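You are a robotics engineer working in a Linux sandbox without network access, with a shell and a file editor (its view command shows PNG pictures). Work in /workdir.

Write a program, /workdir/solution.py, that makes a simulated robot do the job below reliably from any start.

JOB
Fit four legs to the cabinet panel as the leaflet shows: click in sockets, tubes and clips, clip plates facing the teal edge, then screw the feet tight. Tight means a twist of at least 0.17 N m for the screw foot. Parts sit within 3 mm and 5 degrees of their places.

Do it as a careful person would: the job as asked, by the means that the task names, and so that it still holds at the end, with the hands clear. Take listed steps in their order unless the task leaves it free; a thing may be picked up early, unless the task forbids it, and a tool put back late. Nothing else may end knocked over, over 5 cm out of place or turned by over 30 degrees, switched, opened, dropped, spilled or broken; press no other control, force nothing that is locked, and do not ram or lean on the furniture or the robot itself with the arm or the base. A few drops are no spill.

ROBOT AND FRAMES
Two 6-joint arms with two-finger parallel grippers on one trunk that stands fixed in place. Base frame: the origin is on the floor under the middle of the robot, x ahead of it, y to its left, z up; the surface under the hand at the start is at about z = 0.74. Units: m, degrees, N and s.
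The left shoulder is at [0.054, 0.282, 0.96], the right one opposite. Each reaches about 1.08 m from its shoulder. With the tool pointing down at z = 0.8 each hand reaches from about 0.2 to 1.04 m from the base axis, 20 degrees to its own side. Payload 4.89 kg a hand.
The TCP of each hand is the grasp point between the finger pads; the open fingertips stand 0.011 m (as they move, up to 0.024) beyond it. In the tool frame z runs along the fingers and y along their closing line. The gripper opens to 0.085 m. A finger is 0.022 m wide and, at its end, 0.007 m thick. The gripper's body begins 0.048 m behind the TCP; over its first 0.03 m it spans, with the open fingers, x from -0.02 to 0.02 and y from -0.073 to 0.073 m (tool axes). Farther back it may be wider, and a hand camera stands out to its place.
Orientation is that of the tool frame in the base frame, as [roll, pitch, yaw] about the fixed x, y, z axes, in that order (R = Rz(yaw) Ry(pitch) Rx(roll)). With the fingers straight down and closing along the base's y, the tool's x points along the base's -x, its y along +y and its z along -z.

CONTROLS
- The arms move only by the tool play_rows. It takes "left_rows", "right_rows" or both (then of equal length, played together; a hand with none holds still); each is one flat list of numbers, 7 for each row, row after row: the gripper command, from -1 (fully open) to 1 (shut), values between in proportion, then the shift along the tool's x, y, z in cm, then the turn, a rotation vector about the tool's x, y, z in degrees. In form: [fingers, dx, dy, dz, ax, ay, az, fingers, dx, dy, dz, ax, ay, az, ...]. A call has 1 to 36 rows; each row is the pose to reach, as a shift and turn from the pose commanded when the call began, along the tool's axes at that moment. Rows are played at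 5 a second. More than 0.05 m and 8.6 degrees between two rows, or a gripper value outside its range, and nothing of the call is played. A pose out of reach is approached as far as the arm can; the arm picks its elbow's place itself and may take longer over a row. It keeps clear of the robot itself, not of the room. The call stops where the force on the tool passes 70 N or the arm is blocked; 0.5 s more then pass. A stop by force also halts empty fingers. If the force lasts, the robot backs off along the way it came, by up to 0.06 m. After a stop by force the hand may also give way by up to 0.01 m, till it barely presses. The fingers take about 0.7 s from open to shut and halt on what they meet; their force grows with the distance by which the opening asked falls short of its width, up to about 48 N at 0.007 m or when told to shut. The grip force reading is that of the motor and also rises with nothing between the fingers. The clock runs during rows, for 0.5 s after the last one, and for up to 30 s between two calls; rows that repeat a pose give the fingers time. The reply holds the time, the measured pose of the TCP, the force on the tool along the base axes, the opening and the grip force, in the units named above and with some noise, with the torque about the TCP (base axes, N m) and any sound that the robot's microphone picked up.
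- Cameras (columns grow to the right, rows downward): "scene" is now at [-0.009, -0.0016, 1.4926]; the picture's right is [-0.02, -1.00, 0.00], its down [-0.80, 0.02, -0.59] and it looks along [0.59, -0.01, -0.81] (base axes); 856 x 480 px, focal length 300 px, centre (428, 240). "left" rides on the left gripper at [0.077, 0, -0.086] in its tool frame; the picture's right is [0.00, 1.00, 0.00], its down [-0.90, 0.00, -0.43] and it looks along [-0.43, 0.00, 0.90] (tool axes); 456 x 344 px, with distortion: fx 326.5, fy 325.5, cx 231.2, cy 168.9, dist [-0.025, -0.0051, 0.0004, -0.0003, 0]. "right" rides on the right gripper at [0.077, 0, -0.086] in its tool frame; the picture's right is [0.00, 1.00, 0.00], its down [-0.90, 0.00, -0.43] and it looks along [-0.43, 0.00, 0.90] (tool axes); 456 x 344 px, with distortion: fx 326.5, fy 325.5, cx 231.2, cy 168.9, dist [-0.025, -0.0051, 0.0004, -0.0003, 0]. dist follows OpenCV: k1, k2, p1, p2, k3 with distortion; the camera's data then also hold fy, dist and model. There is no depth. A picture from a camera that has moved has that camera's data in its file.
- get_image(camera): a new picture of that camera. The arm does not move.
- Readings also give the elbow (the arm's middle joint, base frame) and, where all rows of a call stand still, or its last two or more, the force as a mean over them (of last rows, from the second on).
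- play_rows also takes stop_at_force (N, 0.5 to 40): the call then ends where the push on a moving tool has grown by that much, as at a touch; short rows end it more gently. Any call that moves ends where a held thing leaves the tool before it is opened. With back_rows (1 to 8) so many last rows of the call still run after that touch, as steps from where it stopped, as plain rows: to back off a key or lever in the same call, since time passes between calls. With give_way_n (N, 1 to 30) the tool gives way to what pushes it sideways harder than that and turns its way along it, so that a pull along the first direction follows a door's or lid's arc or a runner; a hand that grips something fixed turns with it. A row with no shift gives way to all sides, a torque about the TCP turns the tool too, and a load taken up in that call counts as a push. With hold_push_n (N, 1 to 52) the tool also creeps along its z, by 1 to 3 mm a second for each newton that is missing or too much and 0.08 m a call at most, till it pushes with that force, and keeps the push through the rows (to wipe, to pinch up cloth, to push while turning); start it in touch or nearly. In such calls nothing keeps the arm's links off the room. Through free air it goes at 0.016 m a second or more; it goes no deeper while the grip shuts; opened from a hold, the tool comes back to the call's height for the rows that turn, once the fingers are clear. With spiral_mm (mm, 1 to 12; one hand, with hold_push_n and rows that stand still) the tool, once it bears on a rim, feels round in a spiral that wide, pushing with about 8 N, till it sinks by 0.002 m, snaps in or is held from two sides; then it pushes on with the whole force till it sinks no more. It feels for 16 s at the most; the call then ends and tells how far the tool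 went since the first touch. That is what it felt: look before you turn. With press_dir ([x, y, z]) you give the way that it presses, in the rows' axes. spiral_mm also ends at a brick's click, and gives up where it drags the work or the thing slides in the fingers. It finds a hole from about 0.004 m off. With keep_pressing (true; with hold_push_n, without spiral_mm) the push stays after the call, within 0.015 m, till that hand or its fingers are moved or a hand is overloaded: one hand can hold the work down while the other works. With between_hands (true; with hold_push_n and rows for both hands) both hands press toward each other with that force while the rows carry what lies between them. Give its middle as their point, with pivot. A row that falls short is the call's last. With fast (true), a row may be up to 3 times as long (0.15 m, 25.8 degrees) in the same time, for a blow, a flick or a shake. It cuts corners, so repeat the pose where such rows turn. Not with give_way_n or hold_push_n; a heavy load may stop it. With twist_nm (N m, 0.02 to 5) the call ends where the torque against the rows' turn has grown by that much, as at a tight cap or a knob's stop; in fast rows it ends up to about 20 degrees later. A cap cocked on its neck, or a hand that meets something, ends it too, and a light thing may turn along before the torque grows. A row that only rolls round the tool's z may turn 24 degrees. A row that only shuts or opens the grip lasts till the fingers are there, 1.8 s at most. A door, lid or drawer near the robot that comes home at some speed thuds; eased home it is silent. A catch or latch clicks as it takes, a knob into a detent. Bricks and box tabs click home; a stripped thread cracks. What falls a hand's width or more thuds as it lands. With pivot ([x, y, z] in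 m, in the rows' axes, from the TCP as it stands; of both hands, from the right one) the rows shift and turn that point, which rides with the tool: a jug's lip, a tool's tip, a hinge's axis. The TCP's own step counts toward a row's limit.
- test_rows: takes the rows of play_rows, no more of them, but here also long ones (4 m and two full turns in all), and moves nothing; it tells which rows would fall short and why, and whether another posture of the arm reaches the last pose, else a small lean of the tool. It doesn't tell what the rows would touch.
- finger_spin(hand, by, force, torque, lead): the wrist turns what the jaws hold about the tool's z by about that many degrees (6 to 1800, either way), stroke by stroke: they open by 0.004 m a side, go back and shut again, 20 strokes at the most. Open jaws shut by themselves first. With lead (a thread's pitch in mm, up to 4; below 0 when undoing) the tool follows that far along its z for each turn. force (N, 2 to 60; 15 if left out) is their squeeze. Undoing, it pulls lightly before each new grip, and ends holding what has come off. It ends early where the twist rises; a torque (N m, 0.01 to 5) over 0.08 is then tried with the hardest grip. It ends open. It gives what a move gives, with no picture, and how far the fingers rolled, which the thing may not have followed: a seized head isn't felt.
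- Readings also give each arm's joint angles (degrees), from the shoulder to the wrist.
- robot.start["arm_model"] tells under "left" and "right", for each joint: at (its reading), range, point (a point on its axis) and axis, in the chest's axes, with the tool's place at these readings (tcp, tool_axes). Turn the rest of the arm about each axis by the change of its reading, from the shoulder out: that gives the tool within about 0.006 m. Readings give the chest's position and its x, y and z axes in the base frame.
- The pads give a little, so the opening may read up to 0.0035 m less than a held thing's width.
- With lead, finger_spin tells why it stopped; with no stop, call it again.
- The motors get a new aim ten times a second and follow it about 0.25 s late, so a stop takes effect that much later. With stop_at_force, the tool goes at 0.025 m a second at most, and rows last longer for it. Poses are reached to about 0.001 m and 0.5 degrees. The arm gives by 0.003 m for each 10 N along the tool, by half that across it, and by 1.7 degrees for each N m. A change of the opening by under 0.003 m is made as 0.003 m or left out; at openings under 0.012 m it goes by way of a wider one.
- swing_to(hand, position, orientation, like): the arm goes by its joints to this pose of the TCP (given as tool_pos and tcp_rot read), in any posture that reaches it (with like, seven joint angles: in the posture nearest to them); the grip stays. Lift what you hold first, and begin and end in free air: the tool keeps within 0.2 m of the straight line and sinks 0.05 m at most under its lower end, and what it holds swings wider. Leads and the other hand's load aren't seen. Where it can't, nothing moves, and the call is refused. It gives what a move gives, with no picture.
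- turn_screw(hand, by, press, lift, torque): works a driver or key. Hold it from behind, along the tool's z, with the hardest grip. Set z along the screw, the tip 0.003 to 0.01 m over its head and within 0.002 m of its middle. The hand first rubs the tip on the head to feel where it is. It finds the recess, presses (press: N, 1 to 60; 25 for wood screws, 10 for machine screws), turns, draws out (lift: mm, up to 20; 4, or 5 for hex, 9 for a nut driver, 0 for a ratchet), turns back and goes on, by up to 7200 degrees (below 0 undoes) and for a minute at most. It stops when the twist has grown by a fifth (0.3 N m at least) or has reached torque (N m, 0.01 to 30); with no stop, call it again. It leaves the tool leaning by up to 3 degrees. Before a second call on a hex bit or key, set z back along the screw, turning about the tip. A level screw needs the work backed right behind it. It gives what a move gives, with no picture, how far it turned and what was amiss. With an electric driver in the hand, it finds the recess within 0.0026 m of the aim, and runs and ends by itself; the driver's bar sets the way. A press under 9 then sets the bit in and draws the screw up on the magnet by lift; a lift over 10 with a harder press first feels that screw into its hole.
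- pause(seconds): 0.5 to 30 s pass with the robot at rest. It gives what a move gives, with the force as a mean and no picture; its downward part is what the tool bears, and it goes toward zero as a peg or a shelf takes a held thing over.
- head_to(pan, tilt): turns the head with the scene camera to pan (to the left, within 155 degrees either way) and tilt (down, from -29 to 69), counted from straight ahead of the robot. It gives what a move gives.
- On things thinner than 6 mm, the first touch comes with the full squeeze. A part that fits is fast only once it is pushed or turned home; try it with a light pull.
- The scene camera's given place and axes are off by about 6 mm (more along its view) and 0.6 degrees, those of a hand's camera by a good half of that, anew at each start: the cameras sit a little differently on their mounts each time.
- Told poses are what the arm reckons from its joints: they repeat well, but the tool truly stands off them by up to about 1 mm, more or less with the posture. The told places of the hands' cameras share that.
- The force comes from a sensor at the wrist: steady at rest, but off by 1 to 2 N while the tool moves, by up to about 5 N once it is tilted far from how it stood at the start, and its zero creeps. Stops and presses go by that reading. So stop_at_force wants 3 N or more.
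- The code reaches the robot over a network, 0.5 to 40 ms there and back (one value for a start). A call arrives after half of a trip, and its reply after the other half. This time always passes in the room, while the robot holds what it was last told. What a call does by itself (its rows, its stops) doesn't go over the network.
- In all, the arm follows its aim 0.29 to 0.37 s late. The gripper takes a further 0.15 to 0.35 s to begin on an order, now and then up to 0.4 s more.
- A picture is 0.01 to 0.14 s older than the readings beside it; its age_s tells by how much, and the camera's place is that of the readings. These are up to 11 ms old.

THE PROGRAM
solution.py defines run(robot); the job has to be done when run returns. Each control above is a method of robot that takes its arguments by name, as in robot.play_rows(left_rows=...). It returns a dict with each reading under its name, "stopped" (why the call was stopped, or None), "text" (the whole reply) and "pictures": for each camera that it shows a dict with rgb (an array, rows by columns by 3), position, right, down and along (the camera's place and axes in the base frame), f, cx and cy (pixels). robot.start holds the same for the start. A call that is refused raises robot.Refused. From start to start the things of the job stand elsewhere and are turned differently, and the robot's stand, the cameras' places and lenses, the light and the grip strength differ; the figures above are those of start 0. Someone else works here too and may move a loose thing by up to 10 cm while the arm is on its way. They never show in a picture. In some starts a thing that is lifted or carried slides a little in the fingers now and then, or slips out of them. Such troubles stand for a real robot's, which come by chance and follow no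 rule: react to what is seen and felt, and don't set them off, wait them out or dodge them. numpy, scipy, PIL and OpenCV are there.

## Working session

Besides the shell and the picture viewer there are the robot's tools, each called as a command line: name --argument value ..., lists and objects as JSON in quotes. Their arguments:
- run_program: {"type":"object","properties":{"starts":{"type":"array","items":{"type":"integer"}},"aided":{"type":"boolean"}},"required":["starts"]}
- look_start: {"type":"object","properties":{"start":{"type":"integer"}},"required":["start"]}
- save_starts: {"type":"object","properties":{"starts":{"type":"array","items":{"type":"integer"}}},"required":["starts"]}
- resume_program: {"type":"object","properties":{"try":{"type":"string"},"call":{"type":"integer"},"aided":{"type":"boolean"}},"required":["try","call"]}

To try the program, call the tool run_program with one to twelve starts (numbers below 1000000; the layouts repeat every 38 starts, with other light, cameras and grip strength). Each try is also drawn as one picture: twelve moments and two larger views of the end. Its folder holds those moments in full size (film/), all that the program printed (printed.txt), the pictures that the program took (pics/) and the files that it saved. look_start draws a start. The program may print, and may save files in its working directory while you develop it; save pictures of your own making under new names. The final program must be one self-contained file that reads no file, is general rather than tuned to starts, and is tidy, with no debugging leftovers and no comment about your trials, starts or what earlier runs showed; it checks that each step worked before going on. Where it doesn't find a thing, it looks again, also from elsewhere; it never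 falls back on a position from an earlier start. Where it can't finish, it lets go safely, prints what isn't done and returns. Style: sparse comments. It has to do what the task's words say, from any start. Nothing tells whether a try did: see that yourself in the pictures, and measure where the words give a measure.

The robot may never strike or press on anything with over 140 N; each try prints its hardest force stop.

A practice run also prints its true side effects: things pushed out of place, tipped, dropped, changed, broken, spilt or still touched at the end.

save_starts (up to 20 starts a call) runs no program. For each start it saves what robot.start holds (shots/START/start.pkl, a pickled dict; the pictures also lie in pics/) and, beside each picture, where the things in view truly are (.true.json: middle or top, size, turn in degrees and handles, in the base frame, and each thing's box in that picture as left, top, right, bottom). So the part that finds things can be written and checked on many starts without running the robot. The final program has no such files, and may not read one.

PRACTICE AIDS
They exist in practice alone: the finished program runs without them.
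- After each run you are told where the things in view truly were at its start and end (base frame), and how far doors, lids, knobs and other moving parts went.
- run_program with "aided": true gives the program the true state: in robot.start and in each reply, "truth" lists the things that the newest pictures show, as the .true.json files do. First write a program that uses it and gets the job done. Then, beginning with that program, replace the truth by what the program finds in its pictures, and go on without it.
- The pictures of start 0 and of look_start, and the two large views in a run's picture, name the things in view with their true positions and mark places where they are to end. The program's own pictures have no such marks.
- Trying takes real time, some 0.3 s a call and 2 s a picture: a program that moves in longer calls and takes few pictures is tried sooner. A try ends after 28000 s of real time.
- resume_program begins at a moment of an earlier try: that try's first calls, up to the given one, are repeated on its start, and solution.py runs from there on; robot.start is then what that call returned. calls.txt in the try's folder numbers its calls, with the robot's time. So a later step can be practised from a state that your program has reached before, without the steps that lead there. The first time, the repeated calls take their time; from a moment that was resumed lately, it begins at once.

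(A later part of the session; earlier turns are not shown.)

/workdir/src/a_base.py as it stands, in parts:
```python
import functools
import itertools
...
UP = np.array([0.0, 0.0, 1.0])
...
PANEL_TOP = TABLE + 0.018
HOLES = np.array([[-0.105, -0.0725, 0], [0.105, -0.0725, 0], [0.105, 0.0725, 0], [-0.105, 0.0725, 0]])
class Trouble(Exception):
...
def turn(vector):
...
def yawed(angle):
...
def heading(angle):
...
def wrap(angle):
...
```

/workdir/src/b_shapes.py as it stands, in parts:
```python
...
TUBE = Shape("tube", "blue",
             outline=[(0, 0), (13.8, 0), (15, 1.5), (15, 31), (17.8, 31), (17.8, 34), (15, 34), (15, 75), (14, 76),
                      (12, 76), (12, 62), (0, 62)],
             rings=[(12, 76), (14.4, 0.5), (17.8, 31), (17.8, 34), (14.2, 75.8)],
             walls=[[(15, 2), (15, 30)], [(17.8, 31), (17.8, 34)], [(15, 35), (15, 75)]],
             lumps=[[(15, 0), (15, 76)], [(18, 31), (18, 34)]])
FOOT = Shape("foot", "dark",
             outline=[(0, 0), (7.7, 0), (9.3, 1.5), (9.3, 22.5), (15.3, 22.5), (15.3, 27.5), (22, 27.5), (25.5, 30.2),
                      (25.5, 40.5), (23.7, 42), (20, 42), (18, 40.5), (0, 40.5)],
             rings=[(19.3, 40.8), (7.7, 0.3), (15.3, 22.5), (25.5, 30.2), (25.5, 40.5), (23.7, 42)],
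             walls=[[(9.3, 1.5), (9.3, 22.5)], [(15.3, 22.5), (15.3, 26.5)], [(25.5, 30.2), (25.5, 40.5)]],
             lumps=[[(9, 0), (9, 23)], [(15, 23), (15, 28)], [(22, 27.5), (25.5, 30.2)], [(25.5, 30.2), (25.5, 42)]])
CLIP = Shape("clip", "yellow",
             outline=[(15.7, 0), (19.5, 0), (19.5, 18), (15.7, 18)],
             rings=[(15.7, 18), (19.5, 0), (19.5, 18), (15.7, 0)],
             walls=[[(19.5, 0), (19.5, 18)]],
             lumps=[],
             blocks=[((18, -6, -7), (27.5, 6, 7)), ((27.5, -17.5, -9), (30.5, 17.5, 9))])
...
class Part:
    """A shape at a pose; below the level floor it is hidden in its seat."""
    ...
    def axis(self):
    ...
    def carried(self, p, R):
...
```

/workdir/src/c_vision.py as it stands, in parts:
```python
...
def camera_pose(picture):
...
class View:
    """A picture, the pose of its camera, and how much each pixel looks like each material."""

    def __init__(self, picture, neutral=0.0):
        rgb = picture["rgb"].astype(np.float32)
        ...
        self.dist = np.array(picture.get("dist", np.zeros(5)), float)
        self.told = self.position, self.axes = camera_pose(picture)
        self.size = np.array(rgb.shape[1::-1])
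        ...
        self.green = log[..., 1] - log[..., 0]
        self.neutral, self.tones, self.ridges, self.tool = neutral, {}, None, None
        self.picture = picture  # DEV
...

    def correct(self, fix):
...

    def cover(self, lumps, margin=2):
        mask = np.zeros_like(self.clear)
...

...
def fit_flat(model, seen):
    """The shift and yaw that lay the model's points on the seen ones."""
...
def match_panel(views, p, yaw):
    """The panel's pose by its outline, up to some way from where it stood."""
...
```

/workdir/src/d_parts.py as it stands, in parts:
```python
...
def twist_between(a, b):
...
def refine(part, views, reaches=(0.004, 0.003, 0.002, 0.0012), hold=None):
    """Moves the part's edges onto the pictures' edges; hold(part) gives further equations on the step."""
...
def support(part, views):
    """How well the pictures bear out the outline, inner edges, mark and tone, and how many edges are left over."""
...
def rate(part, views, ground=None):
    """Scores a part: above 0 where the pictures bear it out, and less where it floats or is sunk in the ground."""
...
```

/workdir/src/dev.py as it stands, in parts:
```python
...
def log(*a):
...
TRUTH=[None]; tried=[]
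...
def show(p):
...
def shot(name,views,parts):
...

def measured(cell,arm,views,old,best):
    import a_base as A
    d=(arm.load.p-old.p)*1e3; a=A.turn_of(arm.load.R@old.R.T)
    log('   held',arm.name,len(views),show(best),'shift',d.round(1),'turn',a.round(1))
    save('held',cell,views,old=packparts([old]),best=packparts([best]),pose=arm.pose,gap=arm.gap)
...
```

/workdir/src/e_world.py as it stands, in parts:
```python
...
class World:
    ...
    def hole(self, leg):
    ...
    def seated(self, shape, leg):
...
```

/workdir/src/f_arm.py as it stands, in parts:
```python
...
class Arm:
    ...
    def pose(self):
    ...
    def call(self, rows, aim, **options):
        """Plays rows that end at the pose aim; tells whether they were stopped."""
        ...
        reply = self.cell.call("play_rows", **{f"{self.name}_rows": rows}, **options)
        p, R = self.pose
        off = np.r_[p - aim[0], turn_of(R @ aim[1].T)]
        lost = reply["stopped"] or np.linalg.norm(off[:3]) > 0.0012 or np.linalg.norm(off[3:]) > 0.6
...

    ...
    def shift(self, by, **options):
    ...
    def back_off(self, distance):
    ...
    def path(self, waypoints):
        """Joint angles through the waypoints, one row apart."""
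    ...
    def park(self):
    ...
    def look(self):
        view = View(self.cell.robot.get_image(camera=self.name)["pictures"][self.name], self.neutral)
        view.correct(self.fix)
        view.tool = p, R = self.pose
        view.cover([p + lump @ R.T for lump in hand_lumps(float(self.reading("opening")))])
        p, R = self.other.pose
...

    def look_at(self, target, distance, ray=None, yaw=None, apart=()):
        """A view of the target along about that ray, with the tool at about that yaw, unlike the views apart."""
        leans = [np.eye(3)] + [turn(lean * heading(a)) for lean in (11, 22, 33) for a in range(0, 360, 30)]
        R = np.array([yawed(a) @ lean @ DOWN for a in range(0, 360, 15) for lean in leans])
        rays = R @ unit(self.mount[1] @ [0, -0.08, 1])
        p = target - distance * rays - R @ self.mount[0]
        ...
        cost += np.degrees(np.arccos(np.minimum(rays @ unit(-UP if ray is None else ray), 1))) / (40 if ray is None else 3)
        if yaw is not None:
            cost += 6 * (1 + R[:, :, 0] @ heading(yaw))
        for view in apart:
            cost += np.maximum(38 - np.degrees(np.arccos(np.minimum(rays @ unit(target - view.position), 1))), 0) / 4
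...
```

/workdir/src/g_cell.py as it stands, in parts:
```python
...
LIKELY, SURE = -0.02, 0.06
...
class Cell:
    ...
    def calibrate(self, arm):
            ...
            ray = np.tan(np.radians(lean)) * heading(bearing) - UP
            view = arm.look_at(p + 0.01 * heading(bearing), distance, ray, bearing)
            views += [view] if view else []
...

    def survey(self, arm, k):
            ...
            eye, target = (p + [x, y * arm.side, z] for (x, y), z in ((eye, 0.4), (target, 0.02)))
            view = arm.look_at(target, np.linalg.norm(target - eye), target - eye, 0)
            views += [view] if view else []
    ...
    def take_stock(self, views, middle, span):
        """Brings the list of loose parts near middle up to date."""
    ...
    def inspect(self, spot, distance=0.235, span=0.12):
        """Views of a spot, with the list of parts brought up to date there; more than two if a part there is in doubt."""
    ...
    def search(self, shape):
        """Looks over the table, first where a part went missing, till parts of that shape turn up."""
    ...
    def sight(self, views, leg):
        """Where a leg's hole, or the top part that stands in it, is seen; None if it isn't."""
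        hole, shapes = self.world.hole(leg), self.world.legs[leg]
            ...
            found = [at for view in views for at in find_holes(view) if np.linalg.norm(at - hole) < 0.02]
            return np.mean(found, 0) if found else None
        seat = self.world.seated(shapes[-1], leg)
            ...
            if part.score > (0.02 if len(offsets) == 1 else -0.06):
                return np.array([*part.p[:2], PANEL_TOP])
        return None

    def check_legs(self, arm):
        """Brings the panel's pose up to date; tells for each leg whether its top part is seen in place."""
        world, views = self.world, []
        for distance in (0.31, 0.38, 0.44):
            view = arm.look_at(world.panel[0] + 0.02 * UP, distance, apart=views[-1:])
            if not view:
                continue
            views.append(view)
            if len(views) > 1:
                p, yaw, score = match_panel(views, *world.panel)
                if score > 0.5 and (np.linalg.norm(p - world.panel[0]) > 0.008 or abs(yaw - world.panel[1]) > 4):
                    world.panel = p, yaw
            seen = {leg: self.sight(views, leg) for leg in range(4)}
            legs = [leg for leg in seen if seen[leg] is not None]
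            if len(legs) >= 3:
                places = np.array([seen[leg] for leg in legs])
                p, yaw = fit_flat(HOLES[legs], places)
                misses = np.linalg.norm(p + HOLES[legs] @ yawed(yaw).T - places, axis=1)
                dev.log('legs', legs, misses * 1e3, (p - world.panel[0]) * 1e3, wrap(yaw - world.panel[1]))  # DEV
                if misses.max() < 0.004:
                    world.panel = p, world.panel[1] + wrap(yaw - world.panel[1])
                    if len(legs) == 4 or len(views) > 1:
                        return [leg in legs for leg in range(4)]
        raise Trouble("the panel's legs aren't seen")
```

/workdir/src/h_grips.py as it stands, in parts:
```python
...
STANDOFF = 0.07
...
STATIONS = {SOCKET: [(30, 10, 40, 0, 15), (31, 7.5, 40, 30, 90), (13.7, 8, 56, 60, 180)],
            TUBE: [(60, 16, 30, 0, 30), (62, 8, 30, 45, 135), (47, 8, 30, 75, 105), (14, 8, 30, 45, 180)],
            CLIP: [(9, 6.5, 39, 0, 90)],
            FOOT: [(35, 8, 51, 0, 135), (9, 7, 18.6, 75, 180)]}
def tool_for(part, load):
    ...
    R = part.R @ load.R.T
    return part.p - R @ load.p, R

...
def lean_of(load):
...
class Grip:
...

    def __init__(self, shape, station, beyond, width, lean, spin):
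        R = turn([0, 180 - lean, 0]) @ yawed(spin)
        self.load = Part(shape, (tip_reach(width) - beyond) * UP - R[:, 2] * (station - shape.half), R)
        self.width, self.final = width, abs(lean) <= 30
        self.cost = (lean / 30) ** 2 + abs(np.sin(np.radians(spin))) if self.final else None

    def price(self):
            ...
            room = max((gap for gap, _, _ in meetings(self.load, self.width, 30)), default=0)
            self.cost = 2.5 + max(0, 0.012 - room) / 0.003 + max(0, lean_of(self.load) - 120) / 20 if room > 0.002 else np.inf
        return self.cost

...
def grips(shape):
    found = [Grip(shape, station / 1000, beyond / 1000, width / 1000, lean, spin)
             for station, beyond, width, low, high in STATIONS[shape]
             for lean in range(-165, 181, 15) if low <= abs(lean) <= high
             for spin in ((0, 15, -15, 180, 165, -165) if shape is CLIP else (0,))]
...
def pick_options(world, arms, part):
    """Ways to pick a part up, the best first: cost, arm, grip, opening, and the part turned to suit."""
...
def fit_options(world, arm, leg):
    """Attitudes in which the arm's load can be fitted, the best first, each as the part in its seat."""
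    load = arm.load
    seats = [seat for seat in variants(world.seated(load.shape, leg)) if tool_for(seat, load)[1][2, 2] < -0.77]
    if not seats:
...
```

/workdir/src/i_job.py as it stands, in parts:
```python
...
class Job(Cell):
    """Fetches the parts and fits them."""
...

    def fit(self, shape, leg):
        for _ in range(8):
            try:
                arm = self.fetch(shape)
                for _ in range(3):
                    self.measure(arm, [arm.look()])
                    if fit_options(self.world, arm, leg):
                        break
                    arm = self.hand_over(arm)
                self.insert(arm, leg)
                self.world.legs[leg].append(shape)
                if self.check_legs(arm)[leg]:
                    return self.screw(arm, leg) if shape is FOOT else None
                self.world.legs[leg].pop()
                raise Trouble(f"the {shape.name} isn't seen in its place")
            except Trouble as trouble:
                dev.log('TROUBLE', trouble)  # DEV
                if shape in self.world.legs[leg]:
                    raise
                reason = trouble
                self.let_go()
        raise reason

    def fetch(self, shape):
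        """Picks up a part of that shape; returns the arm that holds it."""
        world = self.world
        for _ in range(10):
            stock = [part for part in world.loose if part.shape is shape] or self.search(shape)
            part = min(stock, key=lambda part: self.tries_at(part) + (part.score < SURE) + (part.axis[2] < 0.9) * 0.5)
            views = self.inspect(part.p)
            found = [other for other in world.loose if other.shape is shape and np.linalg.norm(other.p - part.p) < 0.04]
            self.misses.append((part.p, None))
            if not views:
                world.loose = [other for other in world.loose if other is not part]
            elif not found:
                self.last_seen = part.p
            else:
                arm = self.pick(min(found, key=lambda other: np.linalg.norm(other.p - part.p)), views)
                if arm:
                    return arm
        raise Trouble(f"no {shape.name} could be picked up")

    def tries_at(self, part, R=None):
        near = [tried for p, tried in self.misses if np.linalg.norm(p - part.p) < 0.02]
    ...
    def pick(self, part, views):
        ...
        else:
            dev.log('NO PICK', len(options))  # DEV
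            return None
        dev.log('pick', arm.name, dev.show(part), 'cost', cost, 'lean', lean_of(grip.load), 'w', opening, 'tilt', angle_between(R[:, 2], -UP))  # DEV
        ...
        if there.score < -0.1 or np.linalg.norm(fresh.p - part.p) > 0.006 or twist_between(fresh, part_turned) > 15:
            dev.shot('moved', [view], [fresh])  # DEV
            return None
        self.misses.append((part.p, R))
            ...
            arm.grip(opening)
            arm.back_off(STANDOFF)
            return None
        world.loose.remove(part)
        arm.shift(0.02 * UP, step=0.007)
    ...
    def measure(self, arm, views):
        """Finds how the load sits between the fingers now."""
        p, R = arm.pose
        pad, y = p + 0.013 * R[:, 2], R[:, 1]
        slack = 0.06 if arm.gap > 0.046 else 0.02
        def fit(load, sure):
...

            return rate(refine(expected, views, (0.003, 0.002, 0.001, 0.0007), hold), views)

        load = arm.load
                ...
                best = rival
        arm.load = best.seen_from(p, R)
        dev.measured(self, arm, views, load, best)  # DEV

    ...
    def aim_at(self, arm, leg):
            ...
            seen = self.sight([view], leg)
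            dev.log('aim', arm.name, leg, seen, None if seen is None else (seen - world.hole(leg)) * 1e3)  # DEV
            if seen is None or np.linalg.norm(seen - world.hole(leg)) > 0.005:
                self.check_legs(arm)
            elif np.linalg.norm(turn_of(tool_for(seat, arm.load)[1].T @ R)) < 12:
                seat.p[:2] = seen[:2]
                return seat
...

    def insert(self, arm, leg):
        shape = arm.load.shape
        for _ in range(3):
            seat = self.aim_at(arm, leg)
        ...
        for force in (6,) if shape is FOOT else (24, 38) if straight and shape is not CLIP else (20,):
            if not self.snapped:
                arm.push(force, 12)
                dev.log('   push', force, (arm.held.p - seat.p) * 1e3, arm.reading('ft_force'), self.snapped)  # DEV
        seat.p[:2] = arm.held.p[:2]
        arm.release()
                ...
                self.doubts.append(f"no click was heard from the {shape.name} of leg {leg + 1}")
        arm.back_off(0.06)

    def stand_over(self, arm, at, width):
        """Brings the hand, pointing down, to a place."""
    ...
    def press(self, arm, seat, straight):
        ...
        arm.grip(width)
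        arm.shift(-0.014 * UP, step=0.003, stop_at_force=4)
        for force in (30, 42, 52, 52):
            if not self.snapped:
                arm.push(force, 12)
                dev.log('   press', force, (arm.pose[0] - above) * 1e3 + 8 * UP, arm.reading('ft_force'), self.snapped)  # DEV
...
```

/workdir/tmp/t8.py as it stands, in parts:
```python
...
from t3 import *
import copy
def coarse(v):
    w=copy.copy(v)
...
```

```bash
cd /workdir; python - <<'E'
import re
def sub(f,a,b,n=1):
    s=open(f).read(); assert s.count(a)>=1,(f,a); open(f,'w').write(s.replace(a,b) if n==0 else s.replace(a,b,n))
sub('src/a_base.py','import functools','import copy\nimport functools')
sub('src/c_vision.py','def __init__(self, picture, neutral=0.0):','def __init__(self, picture, neutral=0.0, pose=None):')
sub('src/c_vision.py','self.position, self.axes = camera_pose(picture)','self.position, self.axes = pose or camera_pose(picture)')
sub('src/c_vision.py','''    def cover(self''','''    def halved(self):
        """The view at half the resolution, for things close to the lens."""
        view = copy.copy(self)
        view.gray, view.blue, view.green, clear = (cv2.resize(image, None, fx=0.5, fy=0.5, interpolation=cv2.INTER_AREA)
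                                                   for image in (self.gray, self.blue, self.green, self.clear * 255))
        view.clear, view.tones, view.ridges = clear // 255, {}, None
        view.focal, view.centre, view.size = self.focal / 2, self.centre / 2 - 0.25, self.size // 2
        return view

    def cover(self''')
sub('src/f_arm.py','''        view = View(self.cell.robot.get_image(camera=self.name)["pictures"][self.name], self.neutral)
        view.correct(self.fix)
        view.tool = p, R = self.pose
''','''        picture = self.cell.call("get_image", camera=self.name)["pictures"][self.name]
        p, R = self.pose
        view = View(picture, self.neutral, (p + R @ self.mount[0], R @ self.mount[1]))
        view.correct(self.fix)
        view.tool = p, R  # DEV
''')
sub('src/c_vision.py','self.neutral, self.tones, self.ridges, self.tool = neutral, {}, None, None','self.neutral, self.tones, self.ridges = neutral, {}, None')
sub('src/f_arm.py','''    def look_at(self, target, distance, ray=None, yaw=None, apart=()):
        """A view of the target along about that ray, with the tool at about that yaw, unlike the views apart."""''','''    def look_at(self, target, distance, ray=None, yaws=(), apart=(), high=0.08):
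        """A view of the target along about that ray, with the tool at about one of these yaws, unlike the views apart."""''')
sub('src/f_arm.py','[0, -0.08, 1]','[0, -high, 1]')
sub('src/f_arm.py','''        if yaw is not None:
            cost += 6 * (1 + R[:, :, 0] @ heading(yaw))
''','''        if yaws:
            cost += 10 * np.min([1 + R[:, :, 0] @ heading(yaw) for yaw in yaws], 0)
''')
sub('src/g_cell.py','distance, ray, bearing)','distance, ray, [bearing])')
sub('src/g_cell.py','target - eye, 0)','target - eye, [0])')
sub('src/f_arm.py','''        p, R = self.pose
        off = np.r_''','''        if self.load and "left the tool" in (reply["stopped"] or ""):
            self.cell.call("pause", seconds=1)
        p, R = self.pose
        off = np.r_''')
s=open('src/g_cell.py').read()
i=s.index('    def check_legs')
s=s[:i]+'''    def check_legs(self, arm):
        """Brings the panel's pose up to date; tells for each leg whether its top part is seen in place."""
        world, views = self.world, []
        arm.other.park()
        near = 0.39 if any(TUBE in shapes for shapes in world.legs) else 0.33
        for distance in near + np.array([0, 0.03, 0.07, 0]):
            p, yaw = world.panel
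            view = arm.look_at(p + 0.03 * UP, distance, yaws=[yaw + 90, yaw - 90], apart=views[-1:], high=0.15)
            if not view:
                continue
            views.append(view)
            legs = self.locate_panel(views)
            if not legs and len(views) > 1:
                p, yaw, score = match_panel(views, *world.panel)
                world.panel = (p, yaw) if score > 0.5 else world.panel
                legs = self.locate_panel(views)
            if len(legs) == 4 or legs and len(views) > 1:
                return [leg in legs for leg in range(4)]
        raise Trouble("the panel's legs aren't seen")

    def locate_panel(self, views):
        """Sets the panel's pose by the legs that are seen, if three or more agree, and returns these."""
        world = self.world
        seen = {leg: self.sight(views, leg) for leg in range(4)}
        legs = [leg for leg in seen if seen[leg]]
        for some in [legs, *itertools.combinations(legs, 3)] if len(legs) >= 3 else ():
            places = np.array([[*seen[leg].p[:2], PANEL_TOP] for leg in some])
            p, yaw = fit_flat(HOLES[list(some)], places)
            misses = np.linalg.norm(p + HOLES[list(some)] @ yawed(yaw).T - places, axis=1)
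            dev.log('legs', some, misses * 1e3, (p - world.panel[0]) * 1e3, wrap(yaw - world.panel[1]), [round(float(seen[l].score), 2) for l in some], [round(twist_between(seen[l], world.seated(CLIP, l)), 1) for l in some if seen[l].shape is CLIP])  # DEV
            if misses.max() < 0.003:
                world.panel = p, world.panel[1] + wrap(yaw - world.panel[1])
                return list(some)
        return []
'''
s=s.replace('''        """Where a leg's hole, or the top part that stands in it, is seen; None if it isn't."""''','''        """A leg's hole, or the top part that stands in it, as it is seen; None if it isn't."""''')
s=s.replace('return np.mean(found, 0) if found else None','return Part(None, np.mean(found, 0), None) if found else None')
s=s.replace('return np.array([*part.p[:2], PANEL_TOP])','return part')
open('src/g_cell.py','w').write(s)

s=open('src/i_job.py').read()
i,j=s.index('    def fit(self'),s.index('    def tries_at')
s=s[:i]+'''    def fit(self, shape, leg):
        for _ in range(14):
            try:
                arm = self.fetch(shape)
                for _ in range(3):
                    if fit_options(self.world, arm, leg):
                        break
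                    arm = self.hand_over(arm)
                clicked = self.insert(arm, leg)
                self.world.legs[leg].append(shape)
                if not self.check_legs(arm)[leg]:
                    self.world.legs[leg].pop()
                    self.last_seen = self.world.hole(leg)
                    raise Trouble(f"the {shape.name} isn't seen in its place")
                if shape is FOOT:
                    self.screw(arm, leg)
                elif not clicked:
                    self.doubts.append(f"no click was heard from the {shape.name} of leg {leg + 1}")
                return
            except Trouble as trouble:
                dev.log('TROUBLE', trouble)  # DEV
                if shape in self.world.legs[leg]:
                    raise
                reason = trouble
                self.let_go()
        raise reason

    def fetch(self, shape):
        """Picks up a part of that shape; returns the arm that holds it."""
        world = self.world
        stock = [part for part in world.loose if part.shape is shape] or self.search(shape)
        part = min(stock, key=lambda part: self.tries_at(part) + (part.score < SURE) + (part.axis[2] < 0.9) * 0.5)
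        views = self.inspect(part.p)
        found = [other for other in world.loose if other.shape is shape and np.linalg.norm(other.p - part.p) < 0.04]
        self.misses.append((part.p, None))
        if not views:
            world.loose = [other for other in world.loose if other is not part]
        if not views or not found:
            self.last_seen = part.p
            raise Trouble(f"the {shape.name} isn't seen where it lay")
        return self.pick(min(found, key=lambda other: np.linalg.norm(other.p - part.p)), views)

'''+s[j:]
s=s.replace('''            dev.log('NO PICK', len(options))  # DEV
            return None''','''            dev.log('NO PICK', len(options))  # DEV
            raise Trouble(f"the {part.shape.name} can't be reached")''')
s=s.replace('''            dev.shot('moved', [view], [fresh])  # DEV
            return None''','''            dev.shot('moved', [view], [fresh])  # DEV
            raise Trouble(f"the {part.shape.name} isn't where it lay")''')
s=s.replace('''            arm.back_off(STANDOFF)
            return None
''','''            arm.back_off(STANDOFF)
            raise Trouble(f"the fingers don't get hold of the {part.shape.name}")
''')
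s=s.replace('''            return rate(refine(expected, views, (0.003, 0.002, 0.001, 0.0007), hold), views)
''','''            part = refine(expected, views, (0.003, 0.002, 0.001, 0.0007), hold)
            part.score = support(part, views)[:3] @ [0.45, 0.3, 0.25]
            return part

        def merit(part):
            moved = np.linalg.norm((pad - part.p) @ part.R - (pad - tied.p) @ tied.R)
            return part.score - 3 * moved - 0.001 * twist_between(part, tied) - 0.05 * (part is not tied)
''')
i,j=s.index('        load = arm.load\n        best, loose'),s.index('        arm.load = best.seen_from')
s=s[:i]+'''        load, pivot = arm.load, 0.013 * UP
        starts = [load.carried(pivot + [x, 0, z] - turn([0, a, 0]) @ pivot, turn([0, a, 0])) for a in (0, 12, -12, 25, -25, 40, -40)
                  for x, z in ((0, 0), (0, 0.006), (0, 0.012), (0.006, 0), (-0.006, 0), (0.012, 0), (-0.012, 0))]
        tied = fit(load, 1)
        best = max([tied] + [fit(start, 0.2) for start in starts], key=merit)
'''+s[j:]
s=s.replace('''        pad, y = p + 0.013''','''        views = [views[0].halved(), *views[1:]]
        pad, y = p + 0.013''')
s=s.replace('''"""Finds how the load sits between the fingers now."""''','''"""Finds how the load sits between the fingers now; the first view is the hand's own."""''')
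s=s.replace("dev.measured(self, arm, views, load, best)","dev.measured(self, arm, views, load, best, tied)")
s=s.replace('''            dev.log('aim', arm.name, leg, seen, None if seen is None else (seen - world.hole(leg)) * 1e3)  # DEV
            if seen is None or np.linalg.norm(seen - world.hole(leg)) > 0.005:''','''            dev.log('aim', arm.name, leg, seen and ((seen.p - world.hole(leg))[:2] * 1e3, seen.score))  # DEV
            if not seen or np.linalg.norm((seen.p - world.hole(leg))[:2]) > 0.005:''')
s=s.replace('seat.p[:2] = seen[:2]','seat.p[:2] = seen.p[:2]')
s=s.replace('''    def insert(self, arm, leg):
''','''    def insert(self, arm, leg):
        """Puts the load in its place and pushes it home; tells whether it clicked."""
''')
s=s.replace('''            if not self.snapped:
                self.doubts.append(f"no click was heard from the {shape.name} of leg {leg + 1}")
        arm.back_off(0.06)
''','''        arm.back_off(0.06)
        return self.snapped
''')
s=s.replace('''        arm.shift(-0.014 * UP, step=0.003, stop_at_force=4)
        for force in (30, 42, 52, 52):
            if not self.snapped:
''','''        touched = arm.shift(-0.014 * UP, step=0.003, stop_at_force=4)
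        for force in (30, 42, 52, 52):
            if touched and not self.snapped and arm.pose[0][2] > above[2] - 0.018:
''')
open('src/i_job.py','w').write(s)

sub('src/dev.py','def measured(cell,arm,views,old,best):','def measured(cell,arm,views,old,best,tied):')
sub('src/dev.py',"log('   held',arm.name,len(views),show(best),'shift',d.round(1),'turn',a.round(1))","""t=min(TRUTH[0],key=lambda t:np.linalg.norm(t['centre']-best.p)) if TRUTH[0] else None
    o=old.carried(*arm.pose); oc=o.p+(o.R[:,0]*0.0055 if o.shape.name=='clip' else 0)
    log('   held',arm.name,len(views),show(best),'' if best is tied else 'SLID %.2f'%tied.score,'shift',d.round(1),'turn',a.round(1),*(('true shift',(arm.pose[1].T@(t['centre']-oc)*1e3).round(1)) if t else ()))
    views=[views[0].full]+views[1:]""")
sub('src/c_vision.py','''        view = copy.copy(self)
''','''        view = copy.copy(self)
        view.full = self  # DEV
''')
sub('src/h_grips.py','''    def __init__(self, shape, station, beyond, width, lean, spin):''','''    def __init__(self, shape, station, beyond, width, lean, spin):''')
E
sed -n '/def measure/,/def hand_over/p' src/i_job.py; cat > tmp/lg.sh <<'E'
#!/bin/bash
grep -v "^\[[0-9 ]*\]      \(socket\|tube\|foot\|clip\)" $1/log.txt | grep -v "stock\|the force on the tool changed" | cut -c1-${2:-190}
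E
chmod +x tmp/lg.sh; rm runs/017_start6/stock_0[5-9]*.pkl runs/017_start6/stock_1*.pkl; df -h /workdir | tail -1
```

```text
    def measure(self, arm, views):
        """Finds how the load sits between the fingers now; the first view is the hand's own."""
        p, R = arm.pose
        views = [views[0].halved(), *views[1:]]
        pad, y = p + 0.013 * R[:, 2], R[:, 1]
        slack = 0.06 if arm.gap > 0.046 else 0.02

        def fit(load, sure):
            expected = load.carried(p, R)

            def hold(part):
                centre = part.p + part.axis * ((pad - part.p) @ part.axis)
                rows = np.vstack([np.r_[y, np.cross(centre - part.p, y)] / 0.0003, np.r_[0, 0, 0, np.cross(part.axis, y)] / slack,
                                  np.eye(6) / np.repeat([0.002, 0.03], 3) * sure])
                return rows, np.r_[(pad - centre) @ y / 0.0003, -part.axis @ y / slack, (expected.p - part.p) / 0.002 * sure,
                                   np.radians(turn_of(expected.R @ part.R.T)) / 0.03 * sure]

            part = refine(expected, views, (0.003, 0.002, 0.001, 0.0007), hold)
            part.score = support(part, views)[:3] @ [0.45, 0.3, 0.25]
            return part

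        def merit(part):
            moved = np.linalg.norm((pad - part.p) @ part.R - (pad - tied.p) @ tied.R)
            return part.score - 3 * moved - 0.001 * twist_between(part, tied) - 0.05 * (part is not tied)

        load, pivot = arm.load, 0.013 * UP
        starts = [load.carried(pivot + [x, 0, z] - turn([0, a, 0]) @ pivot, turn([0, a, 0])) for a in (0, 12, -12, 25, -25, 40, -40)
                  for x, z in ((0, 0), (0, 0.006), (0, 0.012), (0.006, 0), (-0.006, 0), (0.012, 0), (-0.012, 0))]
        tied = fit(load, 1)
        best = max([tied] + [fit(start, 0.2) for start in starts], key=merit)
        arm.load = best.seen_from(p, R)
        dev.measured(self, arm, views, load, best, tied)  # DEV

    def hand_over(self, giver):
/dev/vda        252G  2.3G   79G   3% /
```

```bash
cd /workdir; python - <<'E'
def sub(f,a,b,n=1):
    s=open(f).read(); assert s.count(a)>=1,(f,a); open(f,'w').write(s.replace(a,b) if n==0 else s.replace(a,b,n))
sub('src/h_grips.py','''        self.width, self.final = width, abs(lean) <= 30
        self.cost = (lean / 30) ** 2 + abs(np.sin(np.radians(spin))) if self.final else None
''','''        self.width, self.final, self.shallow = width, abs(lean) <= 30, 3 * (beyond < 0.005)
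        self.cost = self.shallow + (lean / 30) ** 2 + abs(np.sin(np.radians(spin))) if self.final else None
''')
sub('src/h_grips.py','''            self.cost = 2.5 + max(0, 0.012 - room) / 0.003 + max(0, lean_of(self.load) - 120) / 20 if room > 0.002 else np.inf
''','''            self.cost = 2.5 + self.shallow + max(0, 0.012 - room) / 0.003 + max(0, lean_of(self.load) - 120) / 20
            self.cost += 0 if room > 0.002 else np.inf
''')
sub('src/h_grips.py','''beyond / 1000, width / 1000, lean, spin)
             for station, beyond, width, low, high in STATIONS[shape]
''','''beyond / 1000, width / 1000, lean, spin)
             for station, deep, width, low, high in STATIONS[shape] for beyond in (deep, 3.5)
''')
E
cat > tmp/t12.py <<'E'
import sys; sys.path.insert(0,'tmp')
from t3 import *
from i_job import *
class Rb: pass
f=sys.argv[1]; s=int(f.split('start')[1].split('/')[0])%38; rb=Rb(); rb.start=pickle.load(open(f'shots/{s}/start.pkl','rb'))
D,w,V=load(f); c=Job(rb); c.world.__dict__.update(w.__dict__)
c.take_stock(V,D['middle'],D['span'])
for part in c.world.loose:
    t0=time.time(); o=pick_options(c.world,c.arms,part)
    print(dev.show(part),len(o),'%.1fs'%(time.time()-t0),[(round(x[0],1),x[1].name,round(lean_of(x[2].load)),x[2].shallow,x[3]) for x in o[:3]])
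E
cd /workdir; python tmp/t12.py runs/017_start6/stock_0442.pkl; rm -f log.txt stock_*.pkl
```

```text
foot [606. 257. 773.] tilt 0 score 0.13 668 1.0s [(np.float64(0.1), 'left', 0, 0, 0.065), (np.float64(0.1), 'left', 0, 0, 0.065), (np.float64(0.2), 'left', 0, 0, 0.065)]
foot [ 587. -389.  773.] tilt 0 score 0.23 564 0.9s [(np.float64(0.2), 'right', 0, 0, 0.065), (np.float64(0.3), 'right', 0, 0, 0.065), (np.float64(0.4), 'right', 0, 0, 0.065)]
foot [ 600. -151.  774.] tilt 0 score 0.14 796 0.9s [(np.float64(0.2), 'right', 0, 0, 0.065), (np.float64(0.2), 'right', 0, 0, 0.065), (np.float64(0.3), 'right', 0, 0, 0.065)]
clip [ 494. -346.  759.] tilt 0 score 0.13 184 0.9s [(np.float64(3.7), 'right', 0, 0, 0.053), (np.float64(3.9), 'right', 0, 0, 0.053), (np.float64(3.9), 'right', 0, 0, 0.053)]
clip [495. 445. 761.] tilt 0 score 0.09 116 0.5s [(np.float64(1.7), 'left', 0, 0, 0.053), (np.float64(2.0), 'left', 0, 0, 0.053), (np.float64(2.0), 'left', 0, 0, 0.053)]
foot [575. 421. 775.] tilt 0 score 0.24 512 1.0s [(np.float64(0.6), 'left', 0, 0, 0.065), (np.float64(0.6), 'left', 0, 0, 0.065), (np.float64(0.6), 'left', 0, 0, 0.065)]
```

```bash
cd /workdir; for k in 0436 0448 0454; do python tmp/t12.py runs/017_start6/stock_$k.pkl | grep tube; done; rm -f log.txt stock_*.pkl
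```

```text
(no output)
```

run_program --starts '[0,6]' --aided true

```text
start 0: the program crashed; ended at 7 s after 5 calls; force stops 0; side effects: none; picture: runs/018_start0/film.png
truly, at the start (base frame, m): cabinet bottom panel middle [0.549, -0.005, 0.749], turned -89.0 degrees; leg socket middle [0.391, 0.206, 0.771], turned -111.0 degrees; leg tube middle [0.58, 0.2, 0.77], turned 38.0 degrees; screw foot middle [0.625, 0.287, 0.775], turned -81.0 degrees; plinth clip middle [0.512, 0.399, 0.761], turned 99.0 degrees; leg socket middle [0.36, -0.361, 0.759], turned -160.0 degrees; leg tube middle [0.493, -0.235, 0.77], turned 38.0 degrees; screw foot middle [0.538, -0.46, 0.758], turned 93.0 degrees; plinth clip middle [0.53, -0.357, 0.761], turned 54.0 degrees; leg socket middle [0.441, 0.359, 0.773], turned -81.0 degrees; leg tube middle [0.513, 0.323, 0.77], turned 92.0 degrees; screw foot middle [0.609, 0.386, 0.775], turned -81.0 degrees; leg socket middle [0.446, -0.36, 0.773], turned -88.0 degrees; leg tube middle [0.528, -0.292, 0.79], turned -88.0 degrees; screw foot middle [0.739, -0.36, 0.761], turned 10.0 degrees; parts board middle [0.518, 0.321, 0.758], turned -81.0 degrees
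truly, at the end (base frame, m): cabinet bottom panel middle [0.549, -0.005, 0.749], turned -89.0 degrees; leg socket middle [0.391, 0.206, 0.771], turned -111.0 degrees; leg tube middle [0.58, 0.2, 0.77], turned 38.0 degrees; screw foot middle [0.625, 0.287, 0.775], turned -81.0 degrees; plinth clip middle [0.512, 0.399, 0.761], turned 99.0 degrees; leg socket middle [0.36, -0.361, 0.759], turned -160.0 degrees; leg tube middle [0.493, -0.235, 0.77], turned 38.0 degrees; screw foot middle [0.538, -0.46, 0.758], turned 93.0 degrees; plinth clip middle [0.53, -0.357, 0.761], turned 54.0 degrees; leg socket middle [0.441, 0.359, 0.773], turned -81.0 degrees; leg tube middle [0.513, 0.323, 0.77], turned 92.0 degrees; screw foot middle [0.609, 0.386, 0.775], turned -81.0 degrees; leg socket middle [0.446, -0.36, 0.773], turned -88.0 degrees; leg tube middle [0.528, -0.292, 0.79], turned -88.0 degrees; screw foot middle [0.739, -0.36, 0.761], turned 10.0 degrees; leaflet middle [0.836, 0.058, 0.873], turned -91.0 degrees
Traceback (most recent call last):
  File "/workdir/src/i_job.py", line 352, in run
    job.explore()
    ~~~~~~~~~~~^^
  File "/workdir/src/g_cell.py", line 52, in explore
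    views = self.calibrate(arm)
  File "/workdir/src/g_cell.py", line 67, in calibrate
    view = arm.look_at(p + 0.01 * heading(bearing), distance, ray, [bearing])
  File "/workdir/src/f_arm.py", line 213, in look_at
    view = self.look()
  File "/workdir/src/f_arm.py", line 183, in look
    p, R = self.pose
           ^^^^^^^^^
  File "/workdir/src/f_arm.py", line 28, in pose
    return self.reading("tool_pos"), Rotation.from_euler("xyz", self.reading("tcp_rot"), degrees=True).as_matrix()
           ~~~~~~~~~~~~^^^^^^^^^^^^
  File "/workdir/src/f_arm.py", line 24, in reading
    return np.array(self.cell.state[f"{self.name}_{name}"], float)
                    ~~~~~~~~~~~~~~~^^^^^^^^^^^^^^^^^^^^^^^
KeyError: 'left_tool_pos'

start 6: the program crashed; ended at 7 s after 5 calls; force stops 0; side effects: none; picture: runs/018_start6/film.png
truly, at the start (base frame, m): cabinet bottom panel middle [0.475, 0.05, 0.749], turned -90.0 degrees; leg socket middle [0.608, 0.512, 0.759], turned -117.0 degrees; leg tube middle [0.47, 0.286, 0.77], turned 170.0 degrees; screw foot middle [0.605, 0.255, 0.773], turned -87.0 degrees; plinth clip middle [0.489, 0.445, 0.761], turned -90.0 degrees; leg socket middle [0.345, -0.146, 0.771], turned 174.0 degrees; leg tube middle [0.672, -0.318, 0.758], turned -3.0 degrees; screw foot middle [0.601, -0.151, 0.773], turned -19.0 degrees; plinth clip middle [0.489, -0.345, 0.761], turned -90.0 degrees; leg socket middle [0.384, 0.523, 0.766], turned -117.0 degrees; leg tube middle [0.478, 0.376, 0.77], turned 41.0 degrees; screw foot middle [0.575, 0.42, 0.775], turned -90.0 degrees; leg socket middle [0.405, -0.32, 0.773], turned -90.0 degrees; leg tube middle [0.49, -0.255, 0.79], turned -90.0 degrees; screw foot middle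 [0.588, -0.389, 0.773], turned 37.0 degrees; parts board middle [0.475, 0.37, 0.758], turned -90.0 degrees
truly, at the end (base frame, m): cabinet bottom panel middle [0.475, 0.05, 0.749], turned -90.0 degrees; leg socket middle [0.608, 0.512, 0.759], turned -117.0 degrees; leg tube middle [0.47, 0.286, 0.77], turned 170.0 degrees; screw foot middle [0.605, 0.255, 0.773], turned -87.0 degrees; plinth clip middle [0.489, 0.445, 0.761], turned -90.0 degrees; leg socket middle [0.345, -0.146, 0.771], turned 174.0 degrees; leg tube middle [0.672, -0.318, 0.758], turned -3.0 degrees; screw foot middle [0.601, -0.151, 0.773], turned -19.0 degrees; plinth clip middle [0.489, -0.345, 0.761], turned -90.0 degrees; leg socket middle [0.384, 0.523, 0.766], turned -117.0 degrees; leg tube middle [0.478, 0.376, 0.77], turned 41.0 degrees; screw foot middle [0.575, 0.42, 0.775], turned -90.0 degrees; leg socket middle [0.405, -0.32, 0.773], turned -90.0 degrees; leg tube middle [0.49, -0.255, 0.79], turned -90.0 degrees; screw foot middle [0.588, -0.389, 0.773], turned 37.0 degrees; leaflet middle [0.769, 0.036, 0.873], turned -89.0 degrees
Traceback (most recent call last):
  File "/workdir/src/i_job.py", line 352, in run
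    job.explore()
    ~~~~~~~~~~~^^
  File "/workdir/src/g_cell.py", line 52, in explore
    views = self.calibrate(arm)
  File "/workdir/src/g_cell.py", line 67, in calibrate
    view = arm.look_at(p + 0.01 * heading(bearing), distance, ray, [bearing])
  File "/workdir/src/f_arm.py", line 213, in look_at
    view = self.look()
  File "/workdir/src/f_arm.py", line 183, in look
    p, R = self.pose
           ^^^^^^^^^
  File "/workdir/src/f_arm.py", line 28, in pose
    return self.reading("tool_pos"), Rotation.from_euler("xyz", self.reading("tcp_rot"), degrees=True).as_matrix()
           ~~~~~~~~~~~~^^^^^^^^^^^^
  File "/workdir/src/f_arm.py", line 24, in reading
    return np.array(self.cell.state[f"{self.name}_{name}"], float)
                    ~~~~~~~~~~~~~~~^^^^^^^^^^^^^^^^^^^^^^^
KeyError: 'left_tool_pos'
```

```bash
cd /workdir; sed -i 's/picture = self.cell.call("get_image", camera=self.name)/picture = self.cell.robot.get_image(camera=self.name)/' src/f_arm.py
```

```text
(no output)
```

run_program --starts '[0,6]' --aided true

```text
start 0: the program ran to its end; ended at 3039 s after 1741 calls; force stops 0; side effects: none; picture: runs/019_start0/film.png
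truly, at the start (base frame, m): cabinet bottom panel middle [0.549, -0.005, 0.749], turned -89.0 degrees; leg socket middle [0.391, 0.206, 0.771], turned -111.0 degrees; leg tube middle [0.58, 0.2, 0.77], turned 38.0 degrees; screw foot middle [0.625, 0.287, 0.775], turned -81.0 degrees; plinth clip middle [0.512, 0.399, 0.761], turned 99.0 degrees; leg socket middle [0.36, -0.361, 0.759], turned -160.0 degrees; leg tube middle [0.493, -0.235, 0.77], turned 38.0 degrees; screw foot middle [0.538, -0.46, 0.758], turned 93.0 degrees; plinth clip middle [0.53, -0.357, 0.761], turned 54.0 degrees; leg socket middle [0.441, 0.359, 0.773], turned -81.0 degrees; leg tube middle [0.513, 0.323, 0.77], turned 92.0 degrees; screw foot middle [0.609, 0.386, 0.775], turned -81.0 degrees; leg socket middle [0.446, -0.36, 0.773], turned -88.0 degrees; leg tube middle [0.528, -0.292, 0.79], turned -88.0 degrees; screw foot middle [0.739, -0.36, 0.761], turned 10.0 degrees; parts board middle [0.518, 0.321, 0.758], turned -81.0 degrees
truly, at the end (base frame, m): cabinet bottom panel middle [0.549, -0.005, 0.749], turned -89.0 degrees; leg socket middle [0.481, -0.111, 0.765], turned -103.0 degrees; leg tube middle [0.481, -0.111, 0.801], turned 54.0 degrees; screw foot middle [0.625, 0.287, 0.775], turned -81.0 degrees; plinth clip middle [0.474, 0.1, 0.824], turned -104.0 degrees; leg socket middle [0.626, -0.11, 0.765], turned -176.0 degrees; leg tube middle [0.624, 0.1, 0.801], turned -119.0 degrees; screw foot middle [0.538, -0.46, 0.758], turned 93.0 degrees; plinth clip middle [0.474, 0.099, 0.806], turned -89.0 degrees; leg socket middle [0.479, 0.099, 0.765], turned -90.0 degrees; leg tube middle [0.626, -0.11, 0.801], turned -30.0 degrees; screw foot middle [0.609,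 0.386, 0.775], turned -81.0 degrees; leg socket middle [0.624, 0.1, 0.765], turned -109.0 degrees; leg tube middle [0.479, 0.099, 0.801], turned -85.0 degrees; screw foot middle [0.739, -0.36, 0.761], turned 10.0 degrees
Stopped: no clip is to be found.
Not done: clip of leg 1, clip of leg 2, foot of leg 1, foot of leg 2, foot of leg 3, foot of leg 4

start 6: the program ran to its end; ended at 2415 s after 1567 calls; force stops 0; side effects: none; picture: runs/019_start6/film.png
truly, at the start (base frame, m): cabinet bottom panel middle [0.475, 0.05, 0.749], turned -90.0 degrees; leg socket middle [0.608, 0.512, 0.759], turned -117.0 degrees; leg tube middle [0.47, 0.286, 0.77], turned 170.0 degrees; screw foot middle [0.605, 0.255, 0.773], turned -87.0 degrees; plinth clip middle [0.489, 0.445, 0.761], turned -90.0 degrees; leg socket middle [0.345, -0.146, 0.771], turned 174.0 degrees; leg tube middle [0.672, -0.318, 0.758], turned -3.0 degrees; screw foot middle [0.601, -0.151, 0.773], turned -19.0 degrees; plinth clip middle [0.489, -0.345, 0.761], turned -90.0 degrees; leg socket middle [0.384, 0.523, 0.766], turned -117.0 degrees; leg tube middle [0.478, 0.376, 0.77], turned 41.0 degrees; screw foot middle [0.575, 0.42, 0.775], turned -90.0 degrees; leg socket middle [0.405, -0.32, 0.773], turned -90.0 degrees; leg tube middle [0.49, -0.255, 0.79], turned -90.0 degrees; screw foot middle [0.588, -0.389, 0.773], turned 37.0 degrees; parts board middle [0.475, 0.37, 0.758], turned -90.0 degrees
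truly, at the end (base frame, m): cabinet bottom panel middle [0.476, 0.05, 0.749], turned -90.0 degrees; leg socket middle [0.407, 0.155, 0.765], turned -132.0 degrees; leg tube middle [0.407, -0.055, 0.801], turned 31.0 degrees; screw foot middle [0.605, 0.255, 0.773], turned -87.0 degrees; plinth clip middle [0.401, 0.155, 0.824], turned -91.0 degrees; leg socket middle [0.552, -0.055, 0.765], turned 149.0 degrees; leg tube middle [0.552, -0.055, 0.801], turned 9.0 degrees; screw foot middle [0.601, -0.151, 0.773], turned -19.0 degrees; plinth clip middle [0.401, 0.155, 0.806], turned -90.0 degrees; leg socket middle [0.552, 0.155, 0.765], turned -24.0 degrees; leg tube middle [0.552, 0.155, 0.801], turned 136.0 degrees; screw foot middle [0.575, 0.42, 0.775], turned -90.0 degrees; leg socket middle [0.407, -0.055, 0.765], turned -76.0 degrees; leg tube middle [0.407, 0.155, 0.801], turned -87.0 degrees; screw foot middle [0.588, -0.389, 0.773], turned 37.0 degrees
Stopped: the left arm was stopped on its way.
Not done: clip of leg 1, clip of leg 2, foot of leg 1, foot of leg 2, foot of leg 3, foot of leg 4
```

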